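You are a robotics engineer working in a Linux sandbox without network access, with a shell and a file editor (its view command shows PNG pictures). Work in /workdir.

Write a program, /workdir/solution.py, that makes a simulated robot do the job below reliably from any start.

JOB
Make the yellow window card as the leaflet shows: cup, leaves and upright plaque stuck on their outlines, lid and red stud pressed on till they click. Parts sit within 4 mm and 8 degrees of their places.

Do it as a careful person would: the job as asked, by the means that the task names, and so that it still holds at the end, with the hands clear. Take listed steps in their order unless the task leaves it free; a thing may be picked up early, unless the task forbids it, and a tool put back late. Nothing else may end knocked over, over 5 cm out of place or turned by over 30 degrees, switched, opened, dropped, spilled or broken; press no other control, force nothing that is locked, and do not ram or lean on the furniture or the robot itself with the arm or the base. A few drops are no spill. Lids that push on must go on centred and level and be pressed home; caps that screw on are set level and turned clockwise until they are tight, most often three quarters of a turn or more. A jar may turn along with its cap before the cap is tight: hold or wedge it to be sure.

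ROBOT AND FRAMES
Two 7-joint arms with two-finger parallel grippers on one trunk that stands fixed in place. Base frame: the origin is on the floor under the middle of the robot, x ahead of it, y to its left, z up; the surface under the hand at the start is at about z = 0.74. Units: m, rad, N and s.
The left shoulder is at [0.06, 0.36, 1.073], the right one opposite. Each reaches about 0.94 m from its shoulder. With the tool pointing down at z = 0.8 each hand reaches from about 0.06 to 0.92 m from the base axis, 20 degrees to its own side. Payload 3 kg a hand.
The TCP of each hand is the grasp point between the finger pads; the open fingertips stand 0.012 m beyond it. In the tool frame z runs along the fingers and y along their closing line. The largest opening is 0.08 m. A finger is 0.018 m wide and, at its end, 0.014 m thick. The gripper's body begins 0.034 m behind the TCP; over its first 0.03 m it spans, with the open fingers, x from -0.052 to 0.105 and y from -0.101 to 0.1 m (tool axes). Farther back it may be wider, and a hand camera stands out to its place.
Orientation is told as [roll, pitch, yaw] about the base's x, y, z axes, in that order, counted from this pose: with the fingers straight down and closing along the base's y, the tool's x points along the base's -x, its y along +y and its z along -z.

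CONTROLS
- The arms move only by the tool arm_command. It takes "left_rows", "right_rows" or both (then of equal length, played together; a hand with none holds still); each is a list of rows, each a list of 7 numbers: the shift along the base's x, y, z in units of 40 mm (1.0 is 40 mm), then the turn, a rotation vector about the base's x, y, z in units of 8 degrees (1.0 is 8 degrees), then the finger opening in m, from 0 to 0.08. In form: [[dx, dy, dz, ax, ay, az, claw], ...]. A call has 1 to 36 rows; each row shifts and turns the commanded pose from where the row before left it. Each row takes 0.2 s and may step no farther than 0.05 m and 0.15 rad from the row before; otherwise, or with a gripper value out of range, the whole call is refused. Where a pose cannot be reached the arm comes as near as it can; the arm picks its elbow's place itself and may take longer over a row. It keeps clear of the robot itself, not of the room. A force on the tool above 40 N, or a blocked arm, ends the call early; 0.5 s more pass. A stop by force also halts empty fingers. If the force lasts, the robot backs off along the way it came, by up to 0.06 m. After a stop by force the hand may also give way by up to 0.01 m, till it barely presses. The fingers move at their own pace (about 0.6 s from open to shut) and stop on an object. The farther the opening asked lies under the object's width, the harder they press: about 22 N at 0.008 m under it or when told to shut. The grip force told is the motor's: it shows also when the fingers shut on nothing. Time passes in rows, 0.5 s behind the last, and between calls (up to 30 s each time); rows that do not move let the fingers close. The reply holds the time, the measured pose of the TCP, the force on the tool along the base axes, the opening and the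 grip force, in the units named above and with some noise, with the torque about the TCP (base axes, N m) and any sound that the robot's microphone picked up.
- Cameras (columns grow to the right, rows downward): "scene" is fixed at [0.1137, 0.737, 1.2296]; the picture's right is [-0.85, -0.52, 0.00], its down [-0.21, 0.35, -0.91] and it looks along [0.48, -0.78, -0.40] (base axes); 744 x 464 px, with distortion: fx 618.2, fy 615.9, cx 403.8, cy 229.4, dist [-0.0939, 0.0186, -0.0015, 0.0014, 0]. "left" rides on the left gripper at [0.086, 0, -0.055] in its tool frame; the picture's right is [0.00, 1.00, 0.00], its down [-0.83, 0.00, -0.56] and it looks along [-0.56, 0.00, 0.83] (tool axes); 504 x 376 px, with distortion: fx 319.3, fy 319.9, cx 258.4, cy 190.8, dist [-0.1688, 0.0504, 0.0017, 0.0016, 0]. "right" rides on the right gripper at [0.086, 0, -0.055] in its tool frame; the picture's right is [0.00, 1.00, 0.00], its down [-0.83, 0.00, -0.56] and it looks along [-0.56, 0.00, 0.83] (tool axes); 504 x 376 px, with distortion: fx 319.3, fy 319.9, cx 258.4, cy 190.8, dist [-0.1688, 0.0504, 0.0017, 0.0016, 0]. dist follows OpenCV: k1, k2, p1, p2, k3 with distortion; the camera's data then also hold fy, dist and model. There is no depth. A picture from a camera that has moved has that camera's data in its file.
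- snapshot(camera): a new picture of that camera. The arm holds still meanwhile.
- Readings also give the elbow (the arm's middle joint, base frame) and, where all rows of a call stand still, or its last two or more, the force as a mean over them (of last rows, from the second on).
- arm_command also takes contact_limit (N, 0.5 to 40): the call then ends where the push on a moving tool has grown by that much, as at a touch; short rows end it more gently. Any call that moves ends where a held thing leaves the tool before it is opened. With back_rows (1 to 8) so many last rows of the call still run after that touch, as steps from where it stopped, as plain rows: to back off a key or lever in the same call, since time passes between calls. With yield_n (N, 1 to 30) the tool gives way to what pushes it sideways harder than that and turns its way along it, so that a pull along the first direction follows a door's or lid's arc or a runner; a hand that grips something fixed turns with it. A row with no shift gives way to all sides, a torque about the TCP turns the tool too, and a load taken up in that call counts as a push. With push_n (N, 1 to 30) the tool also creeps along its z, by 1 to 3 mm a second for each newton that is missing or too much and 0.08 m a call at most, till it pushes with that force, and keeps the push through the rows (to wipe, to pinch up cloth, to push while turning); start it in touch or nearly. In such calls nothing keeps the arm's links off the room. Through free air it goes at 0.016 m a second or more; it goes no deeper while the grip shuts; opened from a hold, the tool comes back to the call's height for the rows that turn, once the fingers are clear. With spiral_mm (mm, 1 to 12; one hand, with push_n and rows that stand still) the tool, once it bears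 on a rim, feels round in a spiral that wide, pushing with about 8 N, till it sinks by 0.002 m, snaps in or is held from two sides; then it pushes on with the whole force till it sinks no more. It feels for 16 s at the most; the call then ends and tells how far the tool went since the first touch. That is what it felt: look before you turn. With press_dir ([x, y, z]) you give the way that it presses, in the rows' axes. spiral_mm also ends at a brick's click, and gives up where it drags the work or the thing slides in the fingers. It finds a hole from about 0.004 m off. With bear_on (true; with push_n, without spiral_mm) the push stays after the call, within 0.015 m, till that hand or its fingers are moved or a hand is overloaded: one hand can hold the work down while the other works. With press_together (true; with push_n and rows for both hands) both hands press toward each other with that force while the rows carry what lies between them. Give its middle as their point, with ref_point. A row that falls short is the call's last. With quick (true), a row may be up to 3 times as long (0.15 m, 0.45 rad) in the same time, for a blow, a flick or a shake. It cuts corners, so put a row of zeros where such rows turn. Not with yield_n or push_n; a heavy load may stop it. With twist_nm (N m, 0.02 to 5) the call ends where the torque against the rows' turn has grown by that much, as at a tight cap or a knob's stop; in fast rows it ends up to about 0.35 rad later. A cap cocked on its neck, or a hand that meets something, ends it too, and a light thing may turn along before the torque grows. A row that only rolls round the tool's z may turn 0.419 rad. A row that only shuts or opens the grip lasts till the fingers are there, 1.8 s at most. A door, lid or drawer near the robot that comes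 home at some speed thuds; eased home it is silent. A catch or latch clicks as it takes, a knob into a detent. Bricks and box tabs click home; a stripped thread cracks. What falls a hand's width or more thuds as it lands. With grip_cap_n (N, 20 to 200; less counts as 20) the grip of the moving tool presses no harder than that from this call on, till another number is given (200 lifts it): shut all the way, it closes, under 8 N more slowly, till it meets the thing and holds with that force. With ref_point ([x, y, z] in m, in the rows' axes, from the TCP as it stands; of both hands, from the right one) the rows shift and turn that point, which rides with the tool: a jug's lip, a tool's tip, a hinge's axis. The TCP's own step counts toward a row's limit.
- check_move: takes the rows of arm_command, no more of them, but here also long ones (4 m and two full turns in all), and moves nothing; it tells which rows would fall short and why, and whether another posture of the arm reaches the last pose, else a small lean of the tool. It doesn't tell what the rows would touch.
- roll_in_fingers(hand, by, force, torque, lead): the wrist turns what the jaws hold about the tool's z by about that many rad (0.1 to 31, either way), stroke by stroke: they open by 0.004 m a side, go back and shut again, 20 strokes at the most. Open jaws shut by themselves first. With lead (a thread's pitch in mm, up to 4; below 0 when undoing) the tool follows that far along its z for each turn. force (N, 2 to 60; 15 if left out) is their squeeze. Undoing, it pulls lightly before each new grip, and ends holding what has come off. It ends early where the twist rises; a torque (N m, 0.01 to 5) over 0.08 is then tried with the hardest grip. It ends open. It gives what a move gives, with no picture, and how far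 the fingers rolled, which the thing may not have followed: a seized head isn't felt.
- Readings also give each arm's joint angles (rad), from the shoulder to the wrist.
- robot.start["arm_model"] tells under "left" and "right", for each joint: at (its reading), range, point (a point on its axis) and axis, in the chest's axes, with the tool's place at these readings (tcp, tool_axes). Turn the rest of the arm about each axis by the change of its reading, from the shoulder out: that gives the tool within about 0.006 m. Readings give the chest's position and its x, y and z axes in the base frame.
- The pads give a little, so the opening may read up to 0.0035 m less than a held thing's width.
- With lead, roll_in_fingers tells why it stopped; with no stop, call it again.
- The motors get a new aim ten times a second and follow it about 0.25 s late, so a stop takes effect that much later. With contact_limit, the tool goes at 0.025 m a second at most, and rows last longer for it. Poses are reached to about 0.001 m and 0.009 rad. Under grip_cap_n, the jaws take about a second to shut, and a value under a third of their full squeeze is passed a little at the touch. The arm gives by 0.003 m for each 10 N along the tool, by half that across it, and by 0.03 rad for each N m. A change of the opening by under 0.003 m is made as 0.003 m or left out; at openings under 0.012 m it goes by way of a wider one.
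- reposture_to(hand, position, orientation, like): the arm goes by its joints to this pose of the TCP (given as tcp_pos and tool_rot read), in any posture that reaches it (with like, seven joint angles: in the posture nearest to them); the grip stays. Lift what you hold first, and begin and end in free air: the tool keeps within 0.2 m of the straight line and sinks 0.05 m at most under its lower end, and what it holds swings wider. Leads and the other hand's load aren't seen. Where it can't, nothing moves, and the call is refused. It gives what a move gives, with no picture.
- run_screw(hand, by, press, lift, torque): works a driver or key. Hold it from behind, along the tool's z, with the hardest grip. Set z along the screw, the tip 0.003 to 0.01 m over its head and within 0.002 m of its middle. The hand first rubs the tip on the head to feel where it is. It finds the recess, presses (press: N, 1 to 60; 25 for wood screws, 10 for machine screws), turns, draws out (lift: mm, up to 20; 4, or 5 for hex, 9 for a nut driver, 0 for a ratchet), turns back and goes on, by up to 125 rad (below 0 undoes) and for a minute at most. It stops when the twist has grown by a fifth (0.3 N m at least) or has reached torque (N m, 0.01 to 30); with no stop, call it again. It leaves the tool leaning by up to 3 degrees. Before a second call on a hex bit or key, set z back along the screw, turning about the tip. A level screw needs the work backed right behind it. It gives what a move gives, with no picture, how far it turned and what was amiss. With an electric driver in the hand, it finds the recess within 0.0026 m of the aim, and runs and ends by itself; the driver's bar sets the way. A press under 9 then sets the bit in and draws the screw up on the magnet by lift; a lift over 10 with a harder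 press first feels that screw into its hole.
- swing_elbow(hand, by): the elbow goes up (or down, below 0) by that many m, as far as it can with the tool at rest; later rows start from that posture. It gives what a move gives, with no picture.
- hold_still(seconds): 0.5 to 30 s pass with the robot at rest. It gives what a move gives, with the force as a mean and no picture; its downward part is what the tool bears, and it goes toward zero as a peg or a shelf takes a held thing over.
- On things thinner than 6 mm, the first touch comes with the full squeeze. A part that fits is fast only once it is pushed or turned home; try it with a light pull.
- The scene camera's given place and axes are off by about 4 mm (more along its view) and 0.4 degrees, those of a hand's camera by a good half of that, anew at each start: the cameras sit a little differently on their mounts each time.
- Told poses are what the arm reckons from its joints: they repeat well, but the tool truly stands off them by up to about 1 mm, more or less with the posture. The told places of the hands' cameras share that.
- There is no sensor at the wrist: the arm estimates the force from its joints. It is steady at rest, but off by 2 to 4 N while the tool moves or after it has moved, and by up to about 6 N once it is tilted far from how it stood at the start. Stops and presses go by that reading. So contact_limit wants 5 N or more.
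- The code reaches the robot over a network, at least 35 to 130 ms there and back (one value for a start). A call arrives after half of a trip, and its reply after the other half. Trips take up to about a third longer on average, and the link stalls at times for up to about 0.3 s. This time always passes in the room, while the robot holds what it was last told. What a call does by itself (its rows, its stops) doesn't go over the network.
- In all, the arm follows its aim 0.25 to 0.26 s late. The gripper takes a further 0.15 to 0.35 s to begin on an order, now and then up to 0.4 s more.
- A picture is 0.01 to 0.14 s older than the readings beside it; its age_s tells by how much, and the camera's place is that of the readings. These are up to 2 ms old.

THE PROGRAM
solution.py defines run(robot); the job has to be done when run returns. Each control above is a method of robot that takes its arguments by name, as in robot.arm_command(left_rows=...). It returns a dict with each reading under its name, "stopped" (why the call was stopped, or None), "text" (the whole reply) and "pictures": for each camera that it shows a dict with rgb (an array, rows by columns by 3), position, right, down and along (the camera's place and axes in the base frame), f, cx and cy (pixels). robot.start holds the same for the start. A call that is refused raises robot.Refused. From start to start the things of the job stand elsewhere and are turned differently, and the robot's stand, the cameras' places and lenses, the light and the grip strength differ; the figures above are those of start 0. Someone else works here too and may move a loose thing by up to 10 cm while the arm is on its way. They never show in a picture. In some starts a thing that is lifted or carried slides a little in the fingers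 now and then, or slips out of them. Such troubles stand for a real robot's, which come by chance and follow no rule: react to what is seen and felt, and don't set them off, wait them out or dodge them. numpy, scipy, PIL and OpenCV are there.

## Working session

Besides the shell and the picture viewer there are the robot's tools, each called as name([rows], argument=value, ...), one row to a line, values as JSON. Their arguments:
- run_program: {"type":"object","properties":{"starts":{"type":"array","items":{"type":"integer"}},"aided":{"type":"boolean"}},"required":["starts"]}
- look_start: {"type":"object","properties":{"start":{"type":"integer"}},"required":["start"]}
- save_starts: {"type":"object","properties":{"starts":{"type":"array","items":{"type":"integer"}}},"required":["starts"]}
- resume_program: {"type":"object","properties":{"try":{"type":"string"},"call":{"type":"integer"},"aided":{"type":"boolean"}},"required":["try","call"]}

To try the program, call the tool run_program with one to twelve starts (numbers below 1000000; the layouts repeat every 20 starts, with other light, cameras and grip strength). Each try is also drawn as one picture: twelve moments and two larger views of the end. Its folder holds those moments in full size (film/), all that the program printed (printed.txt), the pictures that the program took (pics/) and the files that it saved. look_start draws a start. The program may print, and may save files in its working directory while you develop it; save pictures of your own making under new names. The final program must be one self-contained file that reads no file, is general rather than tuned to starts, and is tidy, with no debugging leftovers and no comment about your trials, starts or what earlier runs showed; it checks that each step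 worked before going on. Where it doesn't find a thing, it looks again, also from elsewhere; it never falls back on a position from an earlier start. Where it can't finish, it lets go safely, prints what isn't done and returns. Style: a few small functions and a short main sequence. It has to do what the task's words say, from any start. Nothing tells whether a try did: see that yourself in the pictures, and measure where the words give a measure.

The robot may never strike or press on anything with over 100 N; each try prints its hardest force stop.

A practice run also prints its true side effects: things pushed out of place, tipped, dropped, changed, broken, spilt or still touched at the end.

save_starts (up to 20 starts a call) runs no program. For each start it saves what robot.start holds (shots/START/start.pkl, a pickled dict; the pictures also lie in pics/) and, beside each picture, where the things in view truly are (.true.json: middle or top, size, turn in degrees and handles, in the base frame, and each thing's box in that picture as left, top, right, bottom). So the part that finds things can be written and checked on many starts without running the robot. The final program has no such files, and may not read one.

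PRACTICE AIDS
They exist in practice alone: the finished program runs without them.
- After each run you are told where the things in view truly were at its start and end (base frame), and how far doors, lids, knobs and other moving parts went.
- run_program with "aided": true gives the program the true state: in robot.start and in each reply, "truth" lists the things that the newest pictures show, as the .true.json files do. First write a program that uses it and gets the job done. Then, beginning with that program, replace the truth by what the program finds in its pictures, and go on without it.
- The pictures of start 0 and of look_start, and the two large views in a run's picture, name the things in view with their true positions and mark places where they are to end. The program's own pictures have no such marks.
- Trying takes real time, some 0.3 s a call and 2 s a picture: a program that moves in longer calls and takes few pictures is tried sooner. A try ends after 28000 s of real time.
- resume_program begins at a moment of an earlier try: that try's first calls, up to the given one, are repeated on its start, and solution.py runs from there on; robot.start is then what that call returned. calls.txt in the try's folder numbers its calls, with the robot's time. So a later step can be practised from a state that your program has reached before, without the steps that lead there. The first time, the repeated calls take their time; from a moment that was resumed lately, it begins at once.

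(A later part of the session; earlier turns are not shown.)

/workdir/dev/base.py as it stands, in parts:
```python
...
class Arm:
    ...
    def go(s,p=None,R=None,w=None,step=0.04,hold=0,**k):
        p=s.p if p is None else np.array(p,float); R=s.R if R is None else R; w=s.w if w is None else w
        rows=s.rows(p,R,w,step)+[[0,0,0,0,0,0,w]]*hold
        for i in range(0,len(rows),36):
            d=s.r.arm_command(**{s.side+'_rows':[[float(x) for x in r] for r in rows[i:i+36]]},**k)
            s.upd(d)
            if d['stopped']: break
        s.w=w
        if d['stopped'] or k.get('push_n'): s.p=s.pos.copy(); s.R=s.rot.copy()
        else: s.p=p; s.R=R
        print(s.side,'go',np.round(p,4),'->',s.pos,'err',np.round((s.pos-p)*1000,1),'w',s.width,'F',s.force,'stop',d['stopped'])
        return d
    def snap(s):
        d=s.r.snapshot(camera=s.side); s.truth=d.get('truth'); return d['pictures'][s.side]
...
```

View /tmp/c.png

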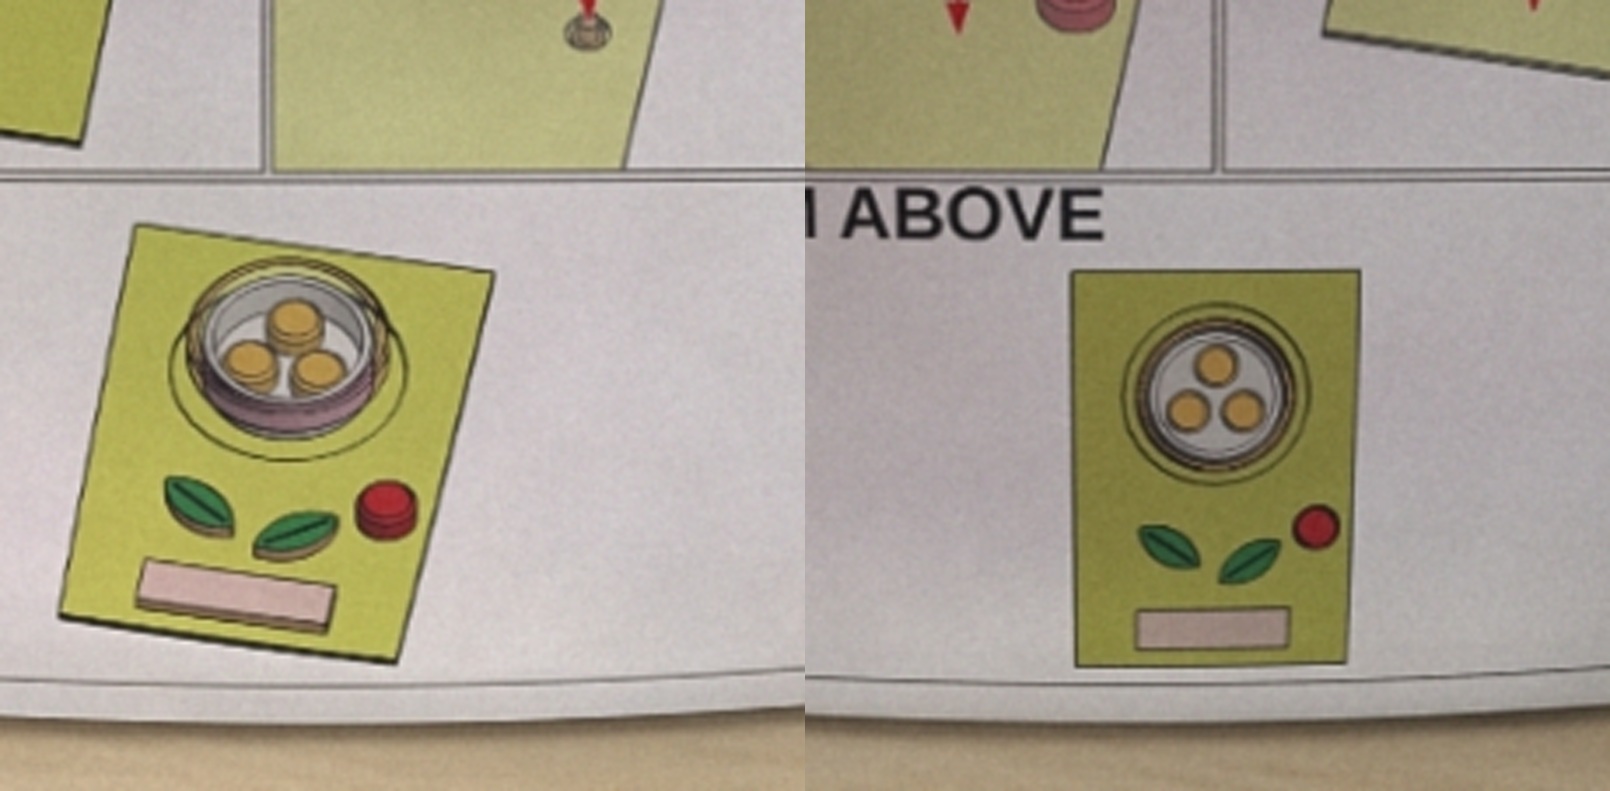

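View /tmp/b.png

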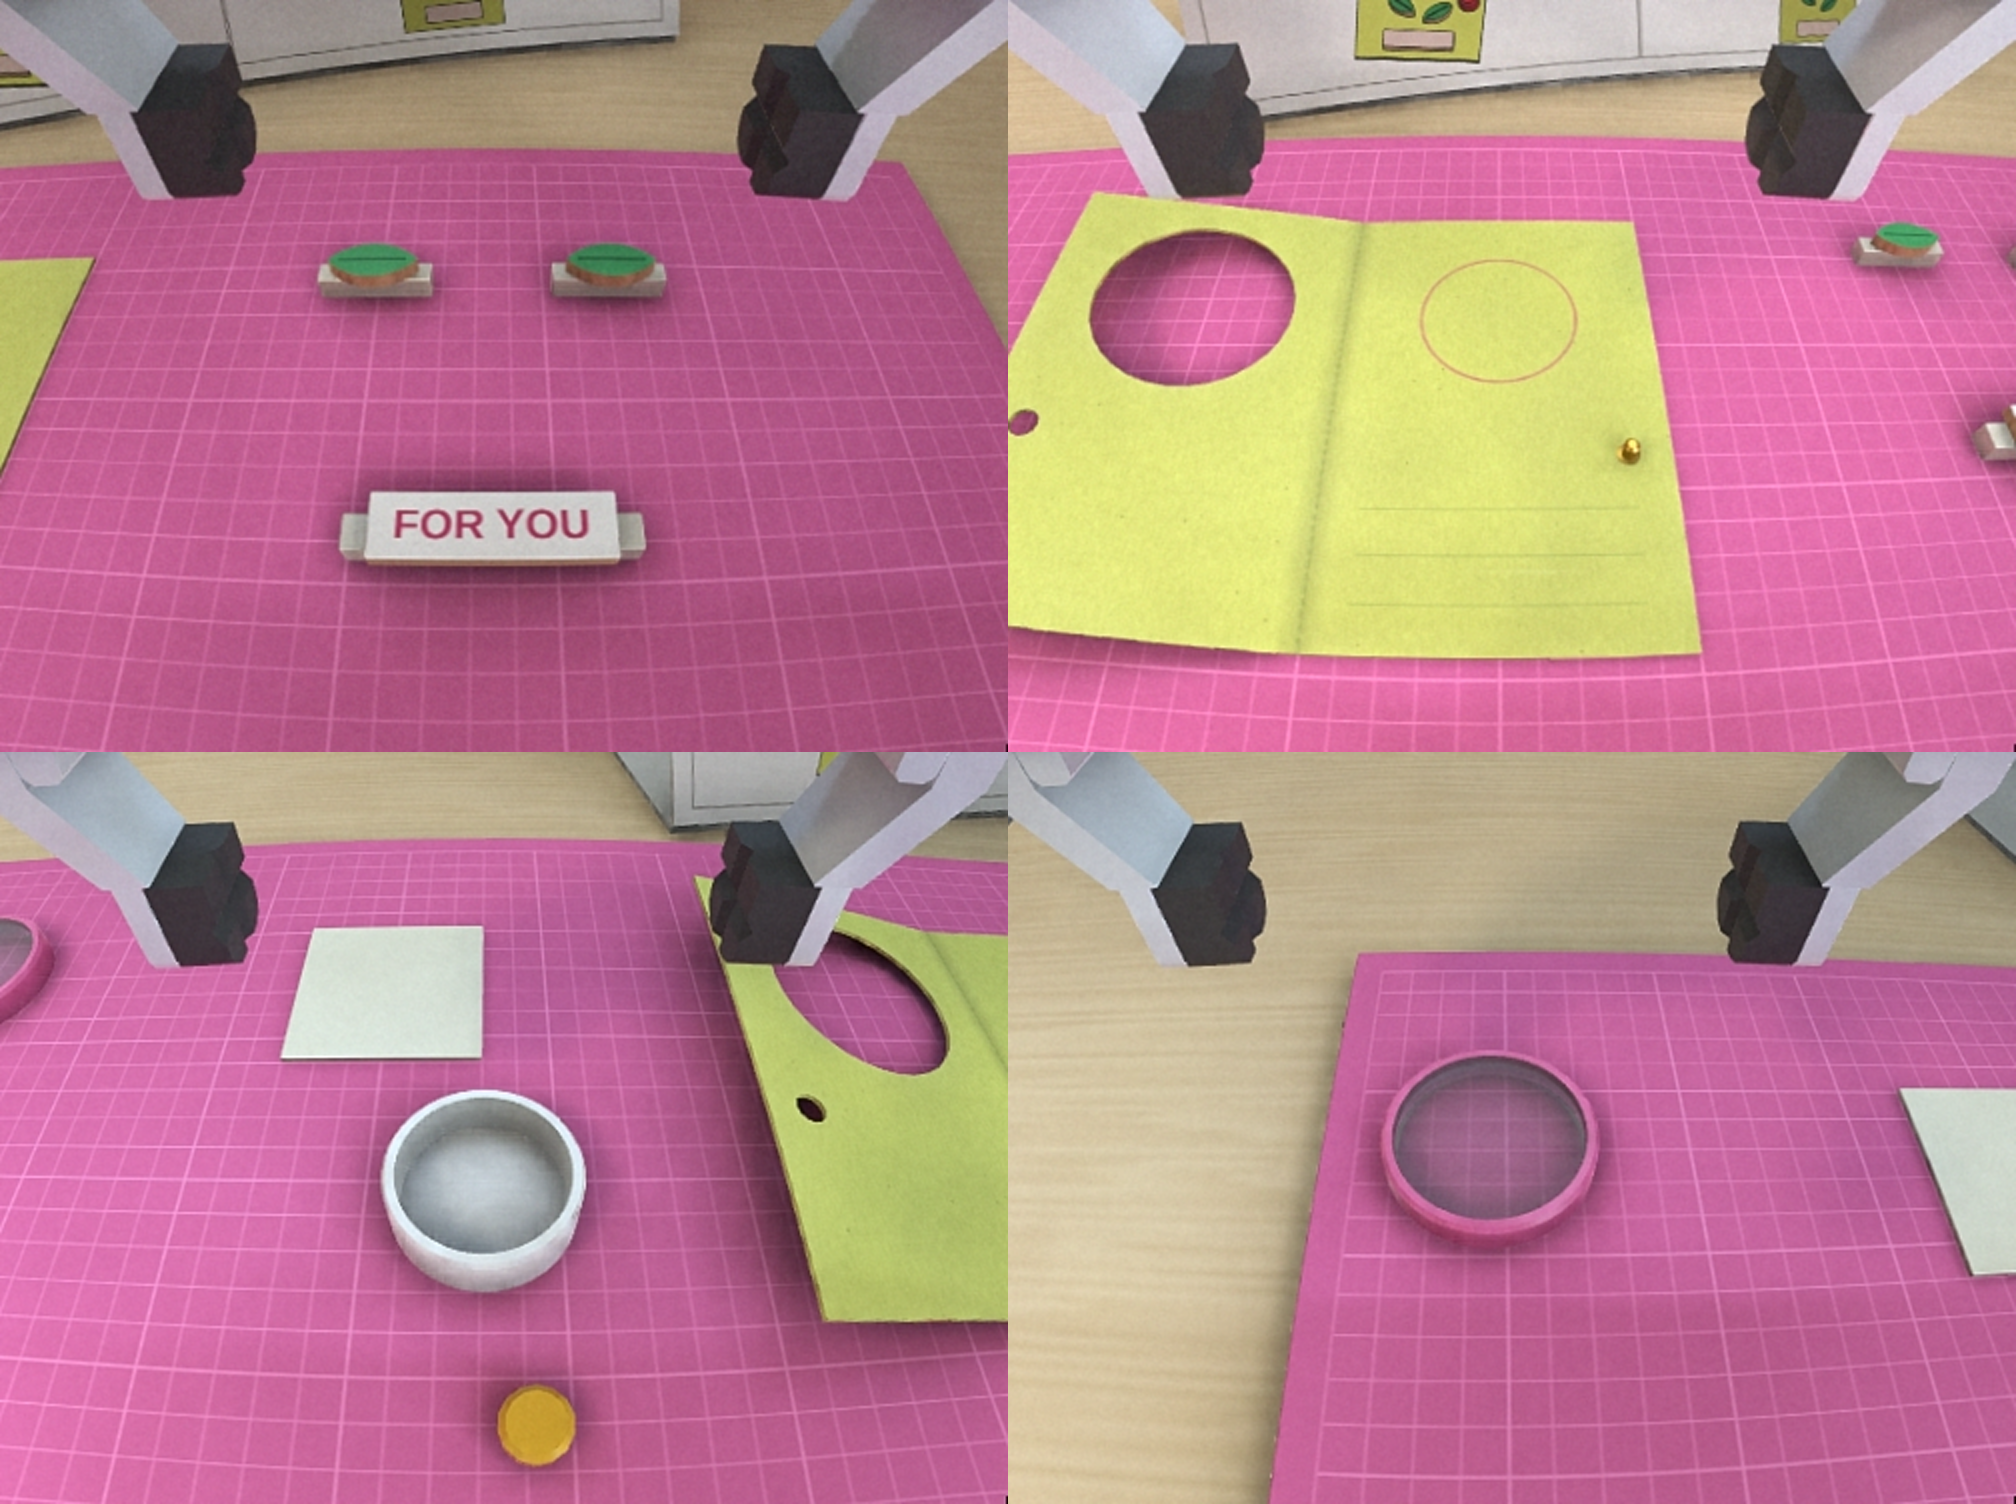

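```bash
cd /workdir; cat > dev/vis.py <<'E'
import numpy as np, cv2, json, pickle
from scipy.spatial.transform import Rotation as Rot
R0=np.diag([-1.,1.,-1.])
def rpy(r=0,p=0,y=0): return Rot.from_euler('xyz',[r,p,y]).as_matrix()@R0
def load(path):
    d=json.load(open(path+'.json')); d['rgb']=cv2.imread(path+'.png')[...,::-1].copy(); return d
class Cam:
    def __init__(s,d):
        s.p=np.array(d['position'],float); s.R=np.array([d['right'],d['down'],d['along']],float).T
        s.K=np.array([[d['f'],0,d['cx']],[0,d['fy'],d['cy']],[0,0,1]]); s.dist=np.array(d['dist'],float); s.rgb=d['rgb']
    def proj(s,P):
        q=(np.asarray(P,float)-s.p)@s.R; x=q[...,0]/q[...,2]; y=q[...,1]/q[...,2]; r2=x*x+y*y
        k1,k2,p1,p2,k3=s.dist; g=1+k1*r2+k2*r2*r2
        return np.stack([s.K[0,0]*(x*g+2*p1*x*y+p2*(r2+2*x*x))+s.K[0,2],s.K[1,1]*(y*g+p1*(r2+2*y*y)+2*p2*x*y)+s.K[1,2]],-1)
    def ray(s,uv):
        n=cv2.undistortPoints(np.array(uv,float).reshape(-1,1,2),s.K,s.dist).reshape(-1,2)
        return np.c_[n,np.ones(len(n))]@s.R.T
    def at(s,uv,z):
        r=s.ray(uv); return s.p+r*((z-s.p[2])/r[:,2])[:,None]
    def ortho(s,o,u,v,w,h,res):
        a,b=np.meshgrid(np.arange(-w/2,w/2,res),np.arange(h/2,-h/2,-res))
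        uv=s.proj(np.array(o)+a[...,None]*np.array(u)+b[...,None]*np.array(v)).astype(np.float32)
        return cv2.remap(s.rgb,uv[...,0],uv[...,1],cv2.INTER_CUBIC)
E
python3 - <<'E'
import sys; sys.path.insert(0,'dev')
from vis import *
np.set_printoptions(precision=4,suppress=True,linewidth=200)
for s in range(0,20,2):
    st=pickle.load(open(f'shots/{s}/start.pkl','rb'))
    for h in ['left','right']:
        c=Cam(st['pictures'][h]); R=rpy(*st[h+'_tool_rot']); p=np.array(st[h+'_tcp_pos'])
        print(s,h,R.T@(c.p-p),R.T@c.R[:,2],R.T@c.R[:,0],c.K[0,0],c.K[:2,2],c.dist[:2],c.rgb.shape)
c=Cam(load('runs/004_start0/pics/027_right'))
im=c.ortho([0.62,-0.085,0.751],[0,-1,0],[1,0,0],0.16,0.18,0.0002)
for x in range(0,800,50): im[::4,x]=0
for y in range(0,900,50): im[y,::4]=0
cv2.imwrite('/tmp/a.png',im[...,::-1])
rows=[]
for s in range(6):
    st=pickle.load(open(f'shots/{s}/start.pkl','rb'))
    rows.append(np.hstack([st['pictures'][h]['rgb'][250:376] for h in ['left','right']]))
cv2.imwrite('/tmp/b.png',cv2.resize(np.vstack(rows)[...,::-1],None,fx=1.5,fy=1.5))
E
```

```text
0 left [ 0.0858  0.0002 -0.0548] [-0.5615  0.0005  0.8274] [ 0.0009  1.     -0.    ] 319.3 [258.4 190.8] [-0.1688  0.0504] (376, 504, 3)
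0 right [ 0.0859 -0.0009 -0.0541] [-0.5619  0.0008  0.8273] [ 0.0009  1.     -0.0004] 319.3 [258.4 190.8] [-0.1688  0.0504] (376, 504, 3)
2 left [ 0.0856  0.     -0.0548] [-0.5639  0.0001  0.8258] [0.0006 1.     0.0002] 319.3 [258.4 190.8] [-0.1688  0.0504] (376, 504, 3)
2 right [ 0.0863  0.0006 -0.0541] [-0.5642 -0.0001  0.8257] [0.0002 1.     0.0002] 319.3 [258.4 190.8] [-0.1688  0.0504] (376, 504, 3)
4 left [ 0.086   0.0002 -0.0551] [-0.5613  0.001   0.8275] [ 0.0005  1.     -0.0008] 319.3 [258.4 190.8] [-0.1688  0.0504] (376, 504, 3)
4 right [ 0.0859 -0.0006 -0.0543] [-0.561   0.0011  0.8278] [ 0.0006  1.     -0.001 ] 319.3 [258.4 190.8] [-0.1688  0.0504] (376, 504, 3)
6 left [ 0.0858 -0.0001 -0.055 ] [-0.5612 -0.0002  0.8277] [0.0007 1.     0.0008] 319.3 [258.4 190.8] [-0.1688  0.0504] (376, 504, 3)
6 right [ 0.0851  0.0004 -0.054 ] [-0.562  -0.0003  0.8271] [-0.0005  1.      0.    ] 319.3 [258.4 190.8] [-0.1688  0.0504] (376, 504, 3)
8 left [ 0.0857 -0.0003 -0.0547] [-0.5626  0.0002  0.8267] [-0.0007  1.     -0.0008] 319.3 [258.4 190.8] [-0.1688  0.0504] (376, 504, 3)
8 right [ 0.0852 -0.0006 -0.0544] [-0.5628 -0.0007  0.8266] [-0.0018  1.     -0.0003] 319.3 [258.4 190.8] [-0.1688  0.0504] (376, 504, 3)
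10 left [ 0.0858  0.0001 -0.055 ] [-0.5618 -0.0027  0.8273] [-0.0003  1.      0.0032] 319.3 [258.4 190.8] [-0.1688  0.0504] (376, 504, 3)
10 right [ 0.0857 -0.0005 -0.054 ] [-0.5618 -0.0025  0.8272] [-0.0006  1.      0.0027] 319.3 [258.4 190.8] [-0.1688  0.0504] (376, 504, 3)
12 left [ 0.0854 -0.0001 -0.0549] [-0.5628  0.0008  0.8266] [ 0.001   1.     -0.0003] 319.3 [258.4 190.8] [-0.1688  0.0504] (376, 504, 3)
12 right [ 0.0859  0.0007 -0.054 ] [-0.5626  0.0005  0.8267] [0.0012 1.     0.0002] 319.3 [258.4 190.8] [-0.1688  0.0504] (376, 504, 3)
14 left [ 0.0853 -0.0002 -0.055 ] [-0.5604 -0.0003  0.8282] [0.0008 1.     0.0009] 319.3 [258.4 190.8] [-0.1688  0.0504] (376, 504, 3)
14 right [ 0.0849  0.0001 -0.0543] [-0.5609 -0.0007  0.8278] [-0.0007  1.      0.0004] 319.3 [258.4 190.8] [-0.1688  0.0504] (376, 504, 3)
16 left [ 0.0858  0.0001 -0.0547] [-0.5636 -0.      0.8261] [-0.0003  1.     -0.0002] 319.3 [258.4 190.8] [-0.1688  0.0504] (376, 504, 3)
16 right [ 0.0855 -0.0009 -0.0542] [-0.5623  0.0015  0.827 ] [ 0.0011  1.     -0.0011] 319.3 [258.4 190.8] [-0.1688  0.0504] (376, 504, 3)
18 left [ 0.086  -0.0004 -0.0552] [-0.5619  0.0022  0.8272] [ 0.0016  1.     -0.0017] 319.3 [258.4 190.8] [-0.1688  0.0504] (376, 504, 3)
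18 right [ 0.0849  0.     -0.054 ] [-0.5622  0.0018  0.827 ] [ 0.0027  1.     -0.0004] 319.3 [258.4 190.8] [-0.1688  0.0504] (376, 504, 3)
```

View /tmp/a.png

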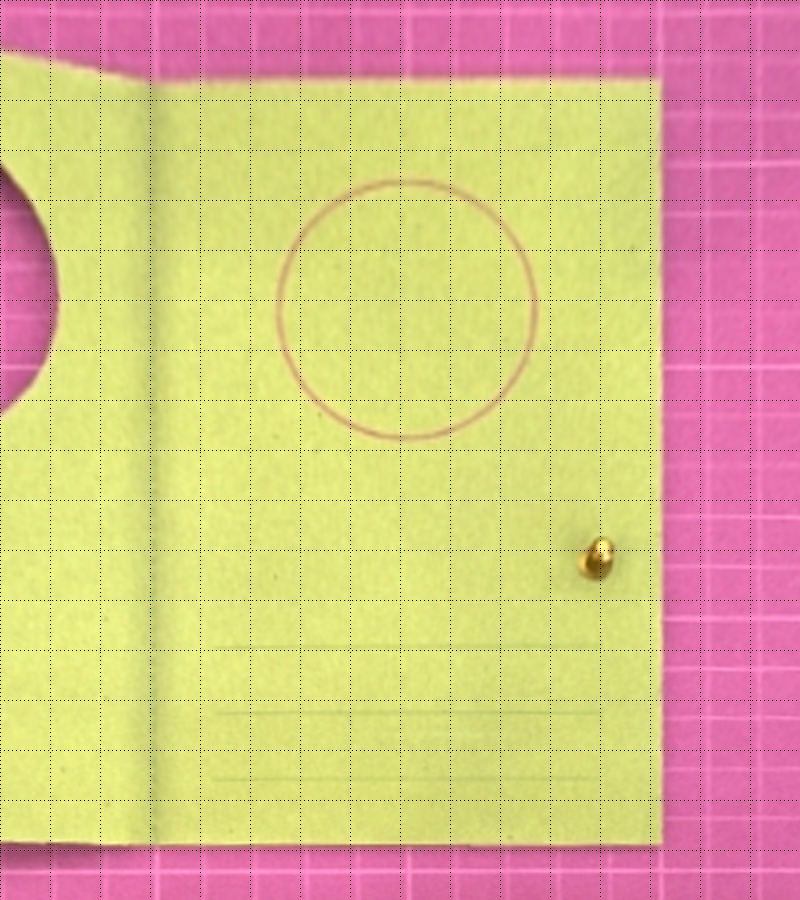

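View /tmp/b.png

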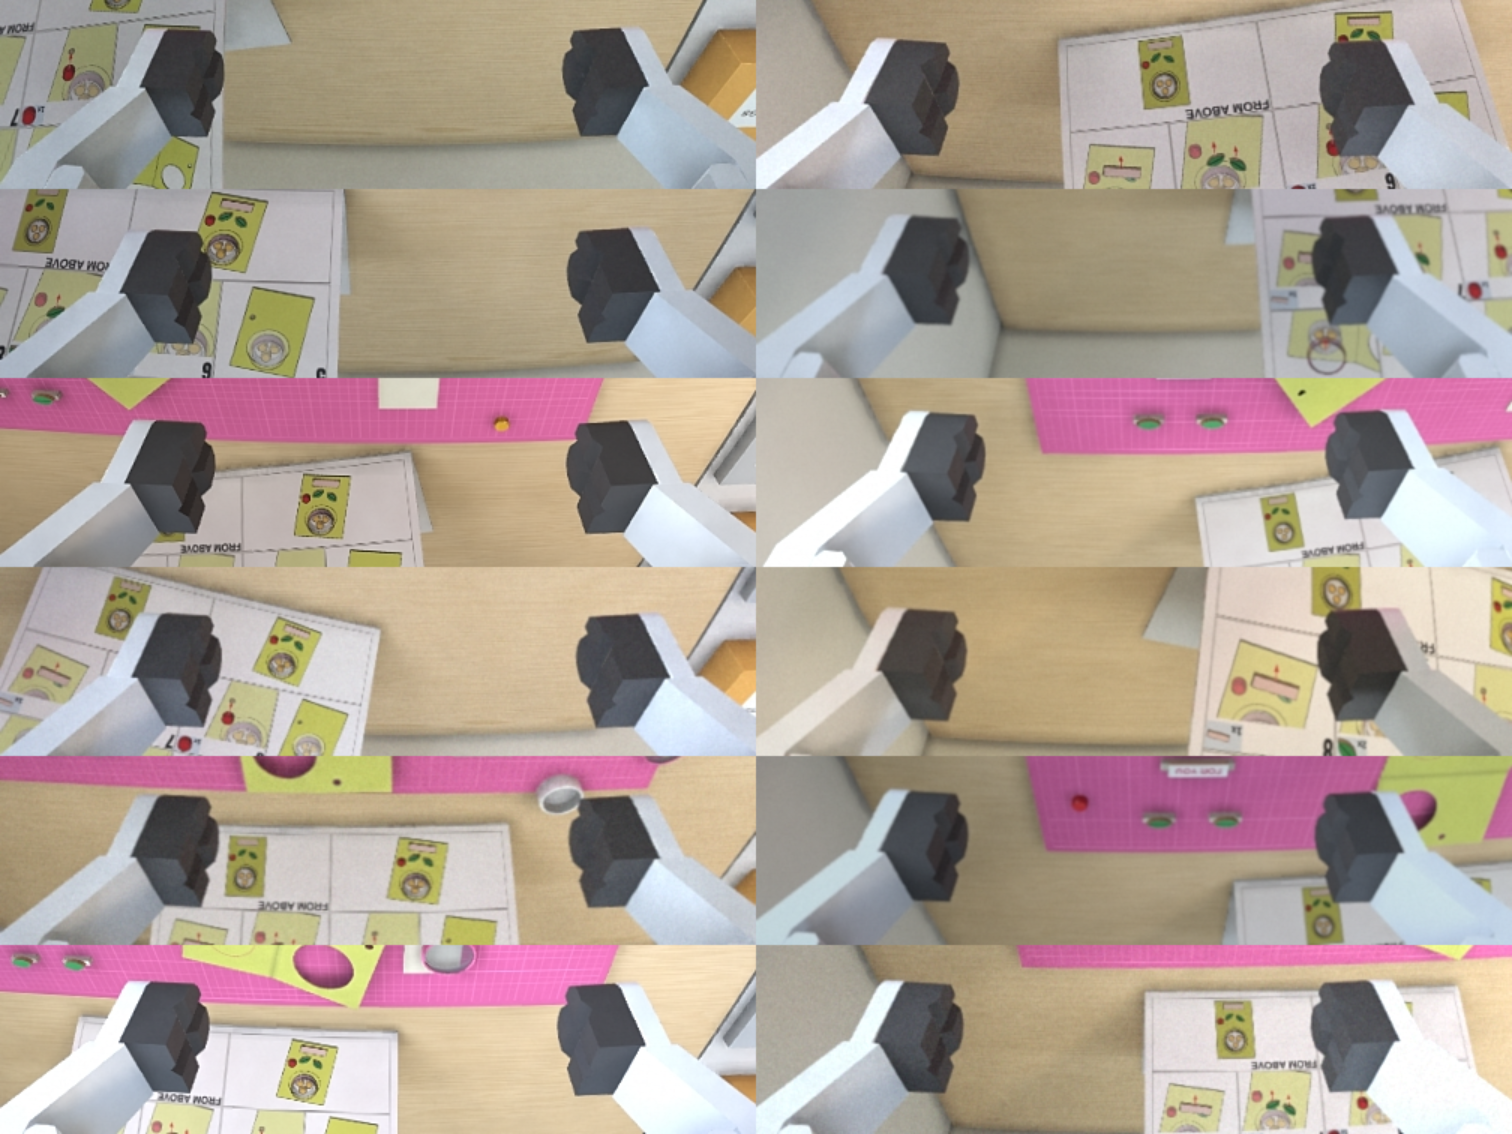

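```bash
cd /workdir; cat >> dev/base.py <<'E'
def extra(d):
    keep=[l for l in d['text'].split('\n') if not any(l.startswith(k) for k in ('t:','left_','right_','chest','left joints','right joints'))]
    if keep: print('   >>',' | '.join(keep))
def truth(robot,names=None):
    d=robot.snapshot(camera='scene')
    t=d['truth']
    for x in t:
        if names is None or any(n in x['name'] for n in names):
            print('     T',{k:v for k,v in x.items() if k in('name','centre','yaw','tilt','now','foot_top_z','pivot')})
    return t
E
sed -i "s/        print(s.side,'go'/        extra(d); print(s.side,'go'/" dev/base.py
cat > dev/e2.py <<'E'
def pick(A,p,w0,w1,yaw=0,z=0.765):
    A.go([p[0],p[1],0.82],rpy(0,0,yaw),w0)
    A.go([p[0],p[1],z],step=0.015,hold=1)
    d=A.go(w=w1,hold=2,grip_cap_n=20); print('grip',d[A.side+'_gripper_force'])
    A.go([p[0],p[1],0.82],step=0.015)
def run(robot):
    L=Arm(robot,'left'); Rr=Arm(robot,'right')
    Rr.go([0.45,-0.42,1.0])
    ring=[0.65,-0.085]
    pick(L,[0.584,0.134],0.07,0.0); L.snap()
    L.go([*ring,0.82]); L.go([*ring,0.775],step=0.015); L.snap()
    L.go([*ring,0.76],step=0.003,contact_limit=6)
    L.go(hold=8,push_n=12)
    truth(robot,['cup','card'])
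    L.go(w=0.07,hold=2); L.go([*ring,0.82]); 
    for k,b in enumerate([[0.506,-0.082],[0.529,0.123],[0.472,0.286]]):
        pick(L,b,0.035,0.0,z=0.7635)
        if k==0: L.snap()
        a=k*2*np.pi/3; q=np.array(ring)+0.0115*np.array([np.cos(a),np.sin(a)])
        L.go([*q,0.82]); L.go([*q,0.781],step=0.015,hold=1); L.go(w=0.025,hold=2); L.go([*q,0.83]); L.snap()
    truth(robot,['cup','card','bead'])
    pick(L,[0.67,0.319],0.075,0.0,z=0.7635); L.snap()
    L.go([*ring,0.82]); L.go([*ring,0.787],step=0.015); L.snap()
    L.go([*ring,0.76],step=0.003,contact_limit=6); L.snap()
    truth(robot,['cup','lid'])
    L.go(hold=12,push_n=25)
    truth(robot,['cup','lid'])
    L.go(w=0.075,hold=2); L.go([*ring,0.83]); L.snap()
    truth(robot)
E
cat dev/base.py dev/e2.py > solution.py
```

```text
(no output)
```

run_program(starts=[0], aided=true)

```text
start 0: the program ran to its end; ended at 81 s after 60 calls; force stops 1, the hardest at 40 N; side effects: none; picture: runs/005_start0/film.png
truly, at the start (base frame, m): yellow window card middle [0.62, -0.085, 0.754], turned -90.0 degrees; shaker cup middle [0.584, 0.134, 0.758], turned -61.0 degrees; gold shaker bead middle [0.506, -0.082, 0.754], turned -30.0 degrees; gold shaker bead middle [0.529, 0.123, 0.754], turned -92.0 degrees; gold shaker bead middle [0.472, 0.286, 0.754], turned 14.0 degrees; stick-on leaf middle [0.68, -0.235, 0.761], turned -90.0 degrees; stick-on leaf middle [0.68, -0.305, 0.761], turned -90.0 degrees; stick-on plaque middle [0.6, -0.27, 0.761], turned -90.0 degrees; shaker lid middle [0.67, 0.319, 0.755], turned 59.0 degrees; red press stud middle [0.453, -0.159, 0.755], turned 50.0 degrees; yellow window card cover middle [0.611, 0.014, 0.76], turned to 11.0 degrees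 (shut 180.0, open 0.0); pink project board middle [0.59, -0.035, 0.749], turned -90.0 degrees; window card leaflet middle [0.905, -0.137, 0.873], turned -79.0 degrees
truly, at the end (base frame, m): yellow window card middle [0.622, -0.086, 0.754], turned -89.0 degrees; shaker cup middle [0.652, -0.086, 0.759], turned -60.0 degrees; gold shaker bead middle [0.662, -0.085, 0.759], turned -32.0 degrees; gold shaker bead middle [0.655, -0.074, 0.762], turned -155.0 degrees; gold shaker bead middle [0.644, -0.091, 0.759], turned 12.0 degrees; stick-on leaf middle [0.68, -0.235, 0.761], turned -90.0 degrees; stick-on leaf middle [0.68, -0.305, 0.761], turned -90.0 degrees; stick-on plaque middle [0.6, -0.27, 0.761], turned -90.0 degrees; shaker lid middle [0.652, -0.087, 0.767], turned 57.0 degrees; red press stud middle [0.453, -0.159, 0.755], turned 50.0 degrees; pink project board middle [0.59, -0.035, 0.749], turned -90.0 degrees; yellow window card cover middle [0.612, 0.013, 0.761], turned to 11.3 degrees (shut 180.0, open 0.0); window card leaflet middle [0.905, -0.137, 0.873], turned -79.0 degrees
truly, parts that move: yellow window card cover turns from 180 (shut) to 0 (open) degrees: 11 at the start, 11 to 11.3 on the way, 11.3 at the end
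yaw': -60.0, 'tilt': 0, 'foot_top_z': [0.751, 0.767]}
     T {'name': 'shaker lid', 'centre': [0.65, -0.085, 0.769], 'yaw': 58.0, 'tilt': 8, 'foot_top_z': [0.759, 0.779]}
   >> stops so far: 1, the hardest at 40 N
left go [ 0.65   -0.0851  0.7773] -> [ 0.6515 -0.0866  0.7737] err [ 1.5 -1.5 -3.6] w 0.0545 F [-5.6  5.3 24.7] stop None
     T {'name': 'shaker cup', 'centre': [0.652, -0.086, 0.759], 'yaw': -60.0, 'tilt': 0, 'foot_top_z': [0.751, 0.767]}
     T {'name': 'shaker lid', 'centre': [0.652, -0.086, 0.766], 'yaw': 57.0, 'tilt': 1, 'foot_top_z': [0.761, 0.772]}
   >> stops so far: 1, the hardest at 40 N
left go [ 0.6515 -0.0866  0.7737] -> [ 0.6518 -0.0868  0.7745] err [ 0.3 -0.2  0.8] w 0.0746 F [ 0.2 -0.1 -0.1] stop None
   >> stops so far: 1, the hardest at 40 N
left go [ 0.65  -0.085  0.83 ] -> [ 0.6479 -0.0838  0.8154] err [ -2.1   1.2 -14.6] w 0.0746 F [ 1.  -0.8 -0.4] stop None
     T {'name': 'yellow window card', 'centre': [0.622, -0.086, 0.754], 'yaw': -89.0, 'tilt': 0, 'foot_top_z': [0.75, 0.758]}
     T {'name': 'shaker cup', 'centre': [0.652, -0.086, 0.759], 'yaw': -60.0, 'tilt': 0, 'foot_top_z': [0.751, 0.768]}
     T {'name': 'gold shaker bead', 'centre': [0.662, -0.085, 0.759], 'yaw': -32.0, 'tilt': 0, 'foot_top_z': [0.754, 0.763]}
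     T {'name': 'gold shaker bead', 'centre': [0.655, -0.074, 0.762], 'yaw': -155.0, 'tilt': 91, 'foot_top_z': [0.752, 0.773]}
     T {'name': 'gold shaker bead', 'centre': [0.644, -0.091, 0.759], 'yaw': 12.0, 'tilt': 0, 'foot_top_z': [0.754, 0.763]}
     T {'name': 'stick-on leaf', 'centre': [0.68, -0.235, 0.761], 'yaw': -90.0, 'tilt': 0, 'foot_top_z': [0.758, 0.763]}
     T {'name': 'stick-on leaf', 'centre': [0.68, -0.305, 0.761], 'yaw': -90.0, 'tilt': 0, 'foot_top_z': [0.758, 0.763]}
     T {'name': 'stick-on plaque', 'centre': [0.6, -0.27, 0.761], 'yaw': -90.0, 'tilt': 0, 'foot_top_z': [0.758, 0.763]}
     T {'name': 'shaker lid', 'centre': [0.652, -0.087, 0.767], 'yaw': 57.0, 'tilt': 3, 'foot_top_z': [0.761, 0.774]}
     T {'name': 'red press stud', 'centre': [0.453, -0.159, 0.755], 'yaw': 50.0, 'tilt': 0, 'foot_top_z': [0.75, 0.76]}
     T {'name': 'pink project board', 'centre': [0.59, -0.035, 0.749], 'yaw': -90.0, 'tilt': 0, 'foot_top_z': [0.74, 0.758]}
     T {'name': 'yellow window card cover', 'centre': [0.612, 0.013, 0.761], 'pivot': [0.621, -0.036, 0.751], 'now': 11.3}
     T {'name': 'window card leaflet', 'centre': [0.905, -0.137, 0.873], 'yaw': -79.0, 'tilt': 0, 'foot_top_z': [0.74, 1.005]}
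```

```bash
cd /workdir; grep -v "stops so far" runs/005_start0/printed.txt | cut -c1-260 | head -90; cat > dev/mont.py <<'E'
import cv2,glob,numpy as np,sys,os
# usage: mont.py run cols scale [names...]
run=glob.glob('/workdir/runs/'+sys.argv[1]+'*')[0]; cols=int(sys.argv[2]); k=float(sys.argv[3])
fs=[f for n in sys.argv[4:] for f in sorted(glob.glob(f'{run}/pics/{n}.png'))]
ims=[]
for f in fs:
    i=cv2.imread(f)
    if 'scene' not in f: i=cv2.rotate(i,cv2.ROTATE_180)
    else: i=cv2.resize(i,(504,314)); i=np.vstack([i,np.zeros((62,504,3),np.uint8)])
    i=cv2.resize(i,None,fx=k,fy=k,interpolation=cv2.INTER_CUBIC if k>1 else cv2.INTER_AREA)
    cv2.putText(i,os.path.basename(f)[:-4],(5,i.shape[0]-8),0,0.6,(255,255,255),2); ims.append(i)
while len(ims)%cols: ims.append(ims[0]*0)
cv2.imwrite('/tmp/a.png',np.vstack([np.hstack(ims[r:r+cols]) for r in range(0,len(ims),cols)]))
E
python3 dev/mont.py 005 4 0.9 '*_left'
```

```text
right go [ 0.45 -0.42  1.  ] -> [ 0.4496 -0.4202  0.9998] err [-0.4 -0.2 -0.2] w 0.0799 F [-0.4  1.6  2.8] stop None
left go [0.584 0.134 0.82 ] -> [0.5844 0.134  0.8201] err [0.4 0.  0.1] w 0.07 F [-0.8  0.   2.5] stop None
left go [0.584 0.134 0.765] -> [0.5843 0.1343 0.7645] err [ 0.3  0.3 -0.5] w 0.07 F [ 1.4 -0.9  1.4] stop None
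left go [0.584 0.134 0.765] -> [0.5844 0.1344 0.7646] err [ 0.4  0.4 -0.4] w 0.0475 F [ 1.3 -0.8  1.4] stop None
grip 22.0
left go [0.584 0.134 0.82 ] -> [0.5839 0.1346 0.82  ] err [-0.1  0.6  0. ] w 0.0475 F [ 1.5 -0.6  1.3] stop None
left go [ 0.65  -0.085  0.82 ] -> [ 0.6506 -0.0844  0.8189] err [ 0.6  0.6 -1.1] w 0.0475 F [ 1.5 -0.3 -0.3] stop None
left go [ 0.65  -0.085  0.775] -> [ 0.6505 -0.0852  0.7751] err [ 0.5 -0.2  0.1] w 0.0475 F [ 2.6 -0.1  2.1] stop None
   >> stopped in row 6 (left hand): the force on the tool changed by as much as was asked; the commanded pose now lies on the row's line, as far along as the tool got
left go [ 0.65  -0.085  0.76 ] -> [ 0.6508 -0.0855  0.7662] err [ 0.8 -0.5  6.2] w 0.0475 F [ 1.8 -1.   0.7] stop stopped in row 6 (left hand): the force on the tool changed by as much as was asked; the commanded pose now lies on the row's line, as far along a
left go [ 0.6508 -0.0855  0.7662] -> [ 0.6511 -0.0856  0.7661] err [ 0.3 -0.1 -0.1] w 0.0475 F [-1.4  1.  11.3] stop None
     T {'name': 'yellow window card', 'centre': [0.62, -0.085, 0.754], 'yaw': -90.0, 'tilt': 0, 'foot_top_z': [0.75, 0.758]}
     T {'name': 'shaker cup', 'centre': [0.651, -0.086, 0.759], 'yaw': -61.0, 'tilt': 0, 'foot_top_z': [0.751, 0.767]}
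     T {'name': 'yellow window card cover', 'centre': [0.612, 0.014, 0.76], 'pivot': [0.62, -0.035, 0.751], 'now': 11.0}
     T {'name': 'window card leaflet', 'centre': [0.905, -0.137, 0.873], 'yaw': -79.0, 'tilt': 0, 'foot_top_z': [0.74, 1.005]}
left go [ 0.6511 -0.0856  0.7661] -> [ 0.6511 -0.0855  0.7661] err [0.  0.1 0. ] w 0.0703 F [ 1.1 -0.3  1.4] stop None
left go [ 0.65  -0.085  0.82 ] -> [ 0.6492 -0.0839  0.8131] err [-0.8  1.1 -6.9] w 0.0703 F [1.9 0.4 0.5] stop None
left go [ 0.506 -0.082  0.82 ] -> [ 0.5054 -0.0806  0.8132] err [-0.6  1.4 -6.8] w 0.0353 F [ 2.3 -0.7 -0.3] stop None
left go [ 0.506  -0.082   0.7635] -> [ 0.506  -0.0822  0.7623] err [ 0.  -0.2 -1.2] w 0.035 F [-0.2 -2.3 11.6] stop None
left go [ 0.506  -0.082   0.7635] -> [ 0.5068 -0.0838  0.7623] err [ 0.8 -1.8 -1.2] w 0.0149 F [ 1.3 -4.7 10.2] stop None
grip 22.4
left go [ 0.506 -0.082  0.82 ] -> [ 0.5053 -0.0807  0.8127] err [-0.7  1.3 -7.3] w 0.0149 F [ 0.4 -0.9 -0.2] stop None
left go [ 0.6615 -0.085   0.82  ] -> [ 0.661  -0.0842  0.8136] err [-0.5  0.8 -6.4] w 0.0149 F [ 1.3 -0.4 -0.5] stop None
left go [ 0.6615 -0.085   0.781 ] -> [ 0.6616 -0.0852  0.7798] err [ 0.1 -0.2 -1.2] w 0.0149 F [-1.9  0.9 10.9] stop None
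left go [ 0.6615 -0.085   0.781 ] -> [ 0.6616 -0.0853  0.78  ] err [ 0.1 -0.3 -1. ] w 0.0248 F [ 1.3 -1.2  0.8] stop None
left go [ 0.6615 -0.085   0.83  ] -> [ 0.6608 -0.0842  0.8231] err [-0.7  0.8 -6.9] w 0.0248 F [0.9 0.2 0.1] stop None
left go [0.529 0.123 0.82 ] -> [0.5285 0.1237 0.8132] err [-0.5  0.7 -6.8] w 0.035 F [ 1.8 -0.3  2.2] stop None
left go [0.529  0.123  0.7635] -> [0.5293 0.1224 0.7623] err [ 0.3 -0.6 -1.2] w 0.035 F [ 2.  -0.4  0.5] stop stopped in row 5 (left hand): the force on the tool passed its limit at 40 N (the readings are from after the stop); the commanded pose is now the mea
left go [0.5293 0.1224 0.7623] -> [0.5293 0.1222 0.7623] err [ 0.  -0.2  0. ] w 0.0149 F [1.7 0.1 0.6] stop None
grip 21.8
left go [0.529 0.123 0.82 ] -> [0.5288 0.1229 0.8201] err [-0.2 -0.1  0.1] w 0.0149 F [2.6 0.7 0. ] stop None
left go [ 0.6442 -0.075   0.82  ] -> [ 0.6444 -0.0753  0.8205] err [ 0.1 -0.3  0.5] w 0.0149 F [ 0.9  0.1 -0.9] stop None
left go [ 0.6442 -0.075   0.781 ] -> [ 0.6439 -0.0753  0.7813] err [-0.3 -0.3  0.3] w 0.0149 F [0.8 0.  0.8] stop None
left go [ 0.6442 -0.075   0.781 ] -> [ 0.6439 -0.0752  0.7813] err [-0.3 -0.2  0.3] w 0.0248 F [0.8 0.  0.8] stop None
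left go [ 0.6442 -0.075   0.83  ] -> [ 0.6436 -0.0748  0.8298] err [-0.7  0.2 -0.2] w 0.0248 F [ 0.7  0.  -0.6] stop None
left go [0.472 0.286 0.82 ] -> [0.4711 0.2858 0.8202] err [-0.9 -0.2  0.2] w 0.035 F [ 1.1 -1.5  0.7] stop None
left go [0.472  0.286  0.7635] -> [0.4718 0.2856 0.7638] err [-0.2 -0.4  0.3] w 0.035 F [ 0.6 -1.3  0.9] stop None
left go [0.472  0.286  0.7635] -> [0.4717 0.2856 0.7637] err [-0.3 -0.4  0.2] w 0.0149 F [ 0.6 -1.3  0.8] stop None
grip 21.6
left go [0.472 0.286 0.82 ] -> [0.4712 0.2855 0.82  ] err [-0.8 -0.5  0. ] w 0.0149 F [ 1.8 -0.2  0.1] stop None
left go [ 0.6442 -0.095   0.82  ] -> [ 0.6438 -0.0956  0.82  ] err [-0.4 -0.6  0. ] w 0.0149 F [0.6 0.  0.8] stop None
left go [ 0.6442 -0.095   0.781 ] -> [ 0.6438 -0.0953  0.7822] err [-0.4 -0.3  1.2] w 0.0149 F [1.4 0.5 3.2] stop None
left go [ 0.6442 -0.095   0.781 ] -> [ 0.6436 -0.0953  0.782 ] err [-0.7 -0.3  1. ] w 0.0248 F [1.2 1.2 3.3] stop None
left go [ 0.6442 -0.095   0.83  ] -> [ 0.6439 -0.095   0.83  ] err [-0.3 -0.   0. ] w 0.0248 F [ 2.  -0.6  0.1] stop None
     T {'name': 'yellow window card', 'centre': [0.624, -0.085, 0.754], 'yaw': -89.0, 'tilt': 0, 'foot_top_z': [0.75, 0.758]}
     T {'name': 'shaker cup', 'centre': [0.654, -0.085, 0.759], 'yaw': -60.0, 'tilt': 0, 'foot_top_z': [0.751, 0.768]}
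     T {'name': 'gold shaker bead', 'centre': [0.666, -0.082, 0.759], 'yaw': -29.0, 'tilt': 0, 'foot_top_z': [0.754, 0.763]}
     T {'name': 'gold shaker bead', 'centre': [0.654, -0.072, 0.762], 'yaw': -154.0, 'tilt': 90, 'foot_top_z': [0.752, 0.773]}
     T {'name': 'gold shaker bead', 'centre': [0.646, -0.089, 0.759], 'yaw': 13.0, 'tilt': 0, 'foot_top_z': [0.754, 0.763]}
     T {'name': 'yellow window card cover', 'centre': [0.613, 0.014, 0.76], 'pivot': [0.623, -0.035, 0.751], 'now': 11.0}
     T {'name': 'window card leaflet', 'centre': [0.905, -0.137, 0.873], 'yaw': -79.0, 'tilt': 0, 'foot_top_z': [0.74, 1.005]}
left go [0.67  0.319 0.82 ] -> [0.6693 0.3184 0.8201] err [-0.7 -0.6  0.1] w 0.0752 F [ 1.7 -1.  -0.4] stop None
left go [0.67   0.319  0.7635] -> [0.6692 0.3187 0.7637] err [-0.8 -0.3  0.2] w 0.0752 F [ 1.7  0.2 -0.5] stop None
left go [0.67   0.319  0.7635] -> [0.6689 0.3185 0.7634] err [-1.1 -0.5 -0.1] w 0.0548 F [ 1.6  0.  -0.2] stop None
grip 22.1
left go [0.67  0.319 0.82 ] -> [0.6692 0.3183 0.82  ] err [-0.8 -0.7  0. ] w 0.0548 F [ 1.7 -0.4 -0.2] stop None
left go [ 0.65  -0.085  0.82 ] -> [ 0.6498 -0.0847  0.8202] err [-0.2  0.3  0.2] w 0.0548 F [ 1.9 -1.2 -0.7] stop None
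left go [ 0.65  -0.085  0.787] -> [ 0.6498 -0.0851  0.7874] err [-0.2 -0.1  0.4] w 0.0548 F [ 1.5 -1.7  1.1] stop None
left go [ 0.65  -0.085  0.76 ] -> [ 0.65   -0.0851  0.7773] err [ 0.  -0.1 17.3] w 0.0548 F [ 0.7 -0.5  0.7] stop stopped in row 6 (left hand): the force on the tool changed by as much as was asked; the commanded pose now lies on the row's line, as far along a
     T {'name': 'shaker cup', 'centre': [0.653, -0.086, 0.759], 'yaw': -60.0, 'tilt': 0, 'foot_top_z': [0.751, 0.767]}
     T {'name': 'shaker lid', 'centre': [0.65, -0.085, 0.769], 'yaw': 58.0, 'tilt': 8, 'foot_top_z': [0.759, 0.779]}
left go [ 0.65   -0.0851  0.7773] -> [ 0.6515 -0.0866  0.7737] err [ 1.5 -1.5 -3.6] w 0.0545 F [-5.6  5.3 24.7] stop None
     T {'name': 'shaker cup', 'centre': [0.652, -0.086, 0.759], 'yaw': -60.0, 'tilt': 0, 'foot_top_z': [0.751, 0.767]}
     T {'name': 'shaker lid', 'centre': [0.652, -0.086, 0.766], 'yaw': 57.0, 'tilt': 1, 'foot_top_z': [0.761, 0.772]}
left go [ 0.6515 -0.0866  0.7737] -> [ 0.6518 -0.0868  0.7745] err [ 0.3 -0.2  0.8] w 0.0746 F [ 0.2 -0.1 -0.1] stop None
left go [ 0.65  -0.085  0.83 ] -> [ 0.6479 -0.0838  0.8154] err [ -2.1   1.2 -14.6] w 0.0746 F [ 1.  -0.8 -0.4] stop None
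     T {'name': 'yellow window card', 'centre': [0.622, -0.086, 0.754], 'yaw': -89.0, 'tilt': 0, 'foot_top_z': [0.75, 0.758]}
     T {'name': 'shaker cup', 'centre': [0.652, -0.086, 0.759], 'yaw': -60.0, 'tilt': 0, 'foot_top_z': [0.751, 0.768]}
     T {'name': 'gold shaker bead', 'centre': [0.662, -0.085, 0.759], 'yaw': -32.0, 'tilt': 0, 'foot_top_z': [0.754, 0.763]}
     T {'name': 'gold shaker bead', 'centre': [0.655, -0.074, 0.762], 'yaw': -155.0, 'tilt': 91, 'foot_top_z': [0.752, 0.773]}
     T {'name': 'gold shaker bead', 'centre': [0.644, -0.091, 0.759], 'yaw': 12.0, 'tilt': 0, 'foot_top_z': [0.754, 0.763]}
     T {'name': 'stick-on leaf', 'centre': [0.68, -0.235, 0.761], 'yaw': -90.0, 'tilt': 0, 'foot_top_z': [0.758, 0.763]}
     T {'name': 'stick-on leaf', 'centre': [0.68, -0.305, 0.761], 'yaw': -90.0, 'tilt': 0, 'foot_top_z': [0.758, 0.763]}
     T {'name': 'stick-on plaque', 'centre': [0.6, -0.27, 0.761], 'yaw': -90.0, 'tilt': 0, 'foot_top_z': [0.758, 0.763]}
     T {'name': 'shaker lid', 'centre': [0.652, -0.087, 0.767], 'yaw': 57.0, 'tilt': 3, 'foot_top_z': [0.761, 0.774]}
     T {'name': 'red press stud', 'centre': [0.453, -0.159, 0.755], 'yaw': 50.0, 'tilt': 0, 'foot_top_z': [0.75, 0.76]}
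     T {'name': 'pink project board', 'centre': [0.59, -0.035, 0.749], 'yaw': -90.0, 'tilt': 0, 'foot_top_z': [0.74, 0.758]}
     T {'name': 'yellow window card cover', 'centre': [0.612, 0.013, 0.761], 'pivot': [0.621, -0.036, 0.751], 'now': 11.3}
     T {'name': 'window card leaflet', 'centre': [0.905, -0.137, 0.873], 'yaw': -79.0, 'tilt': 0, 'foot_top_z': [0.74, 1.005]}
```

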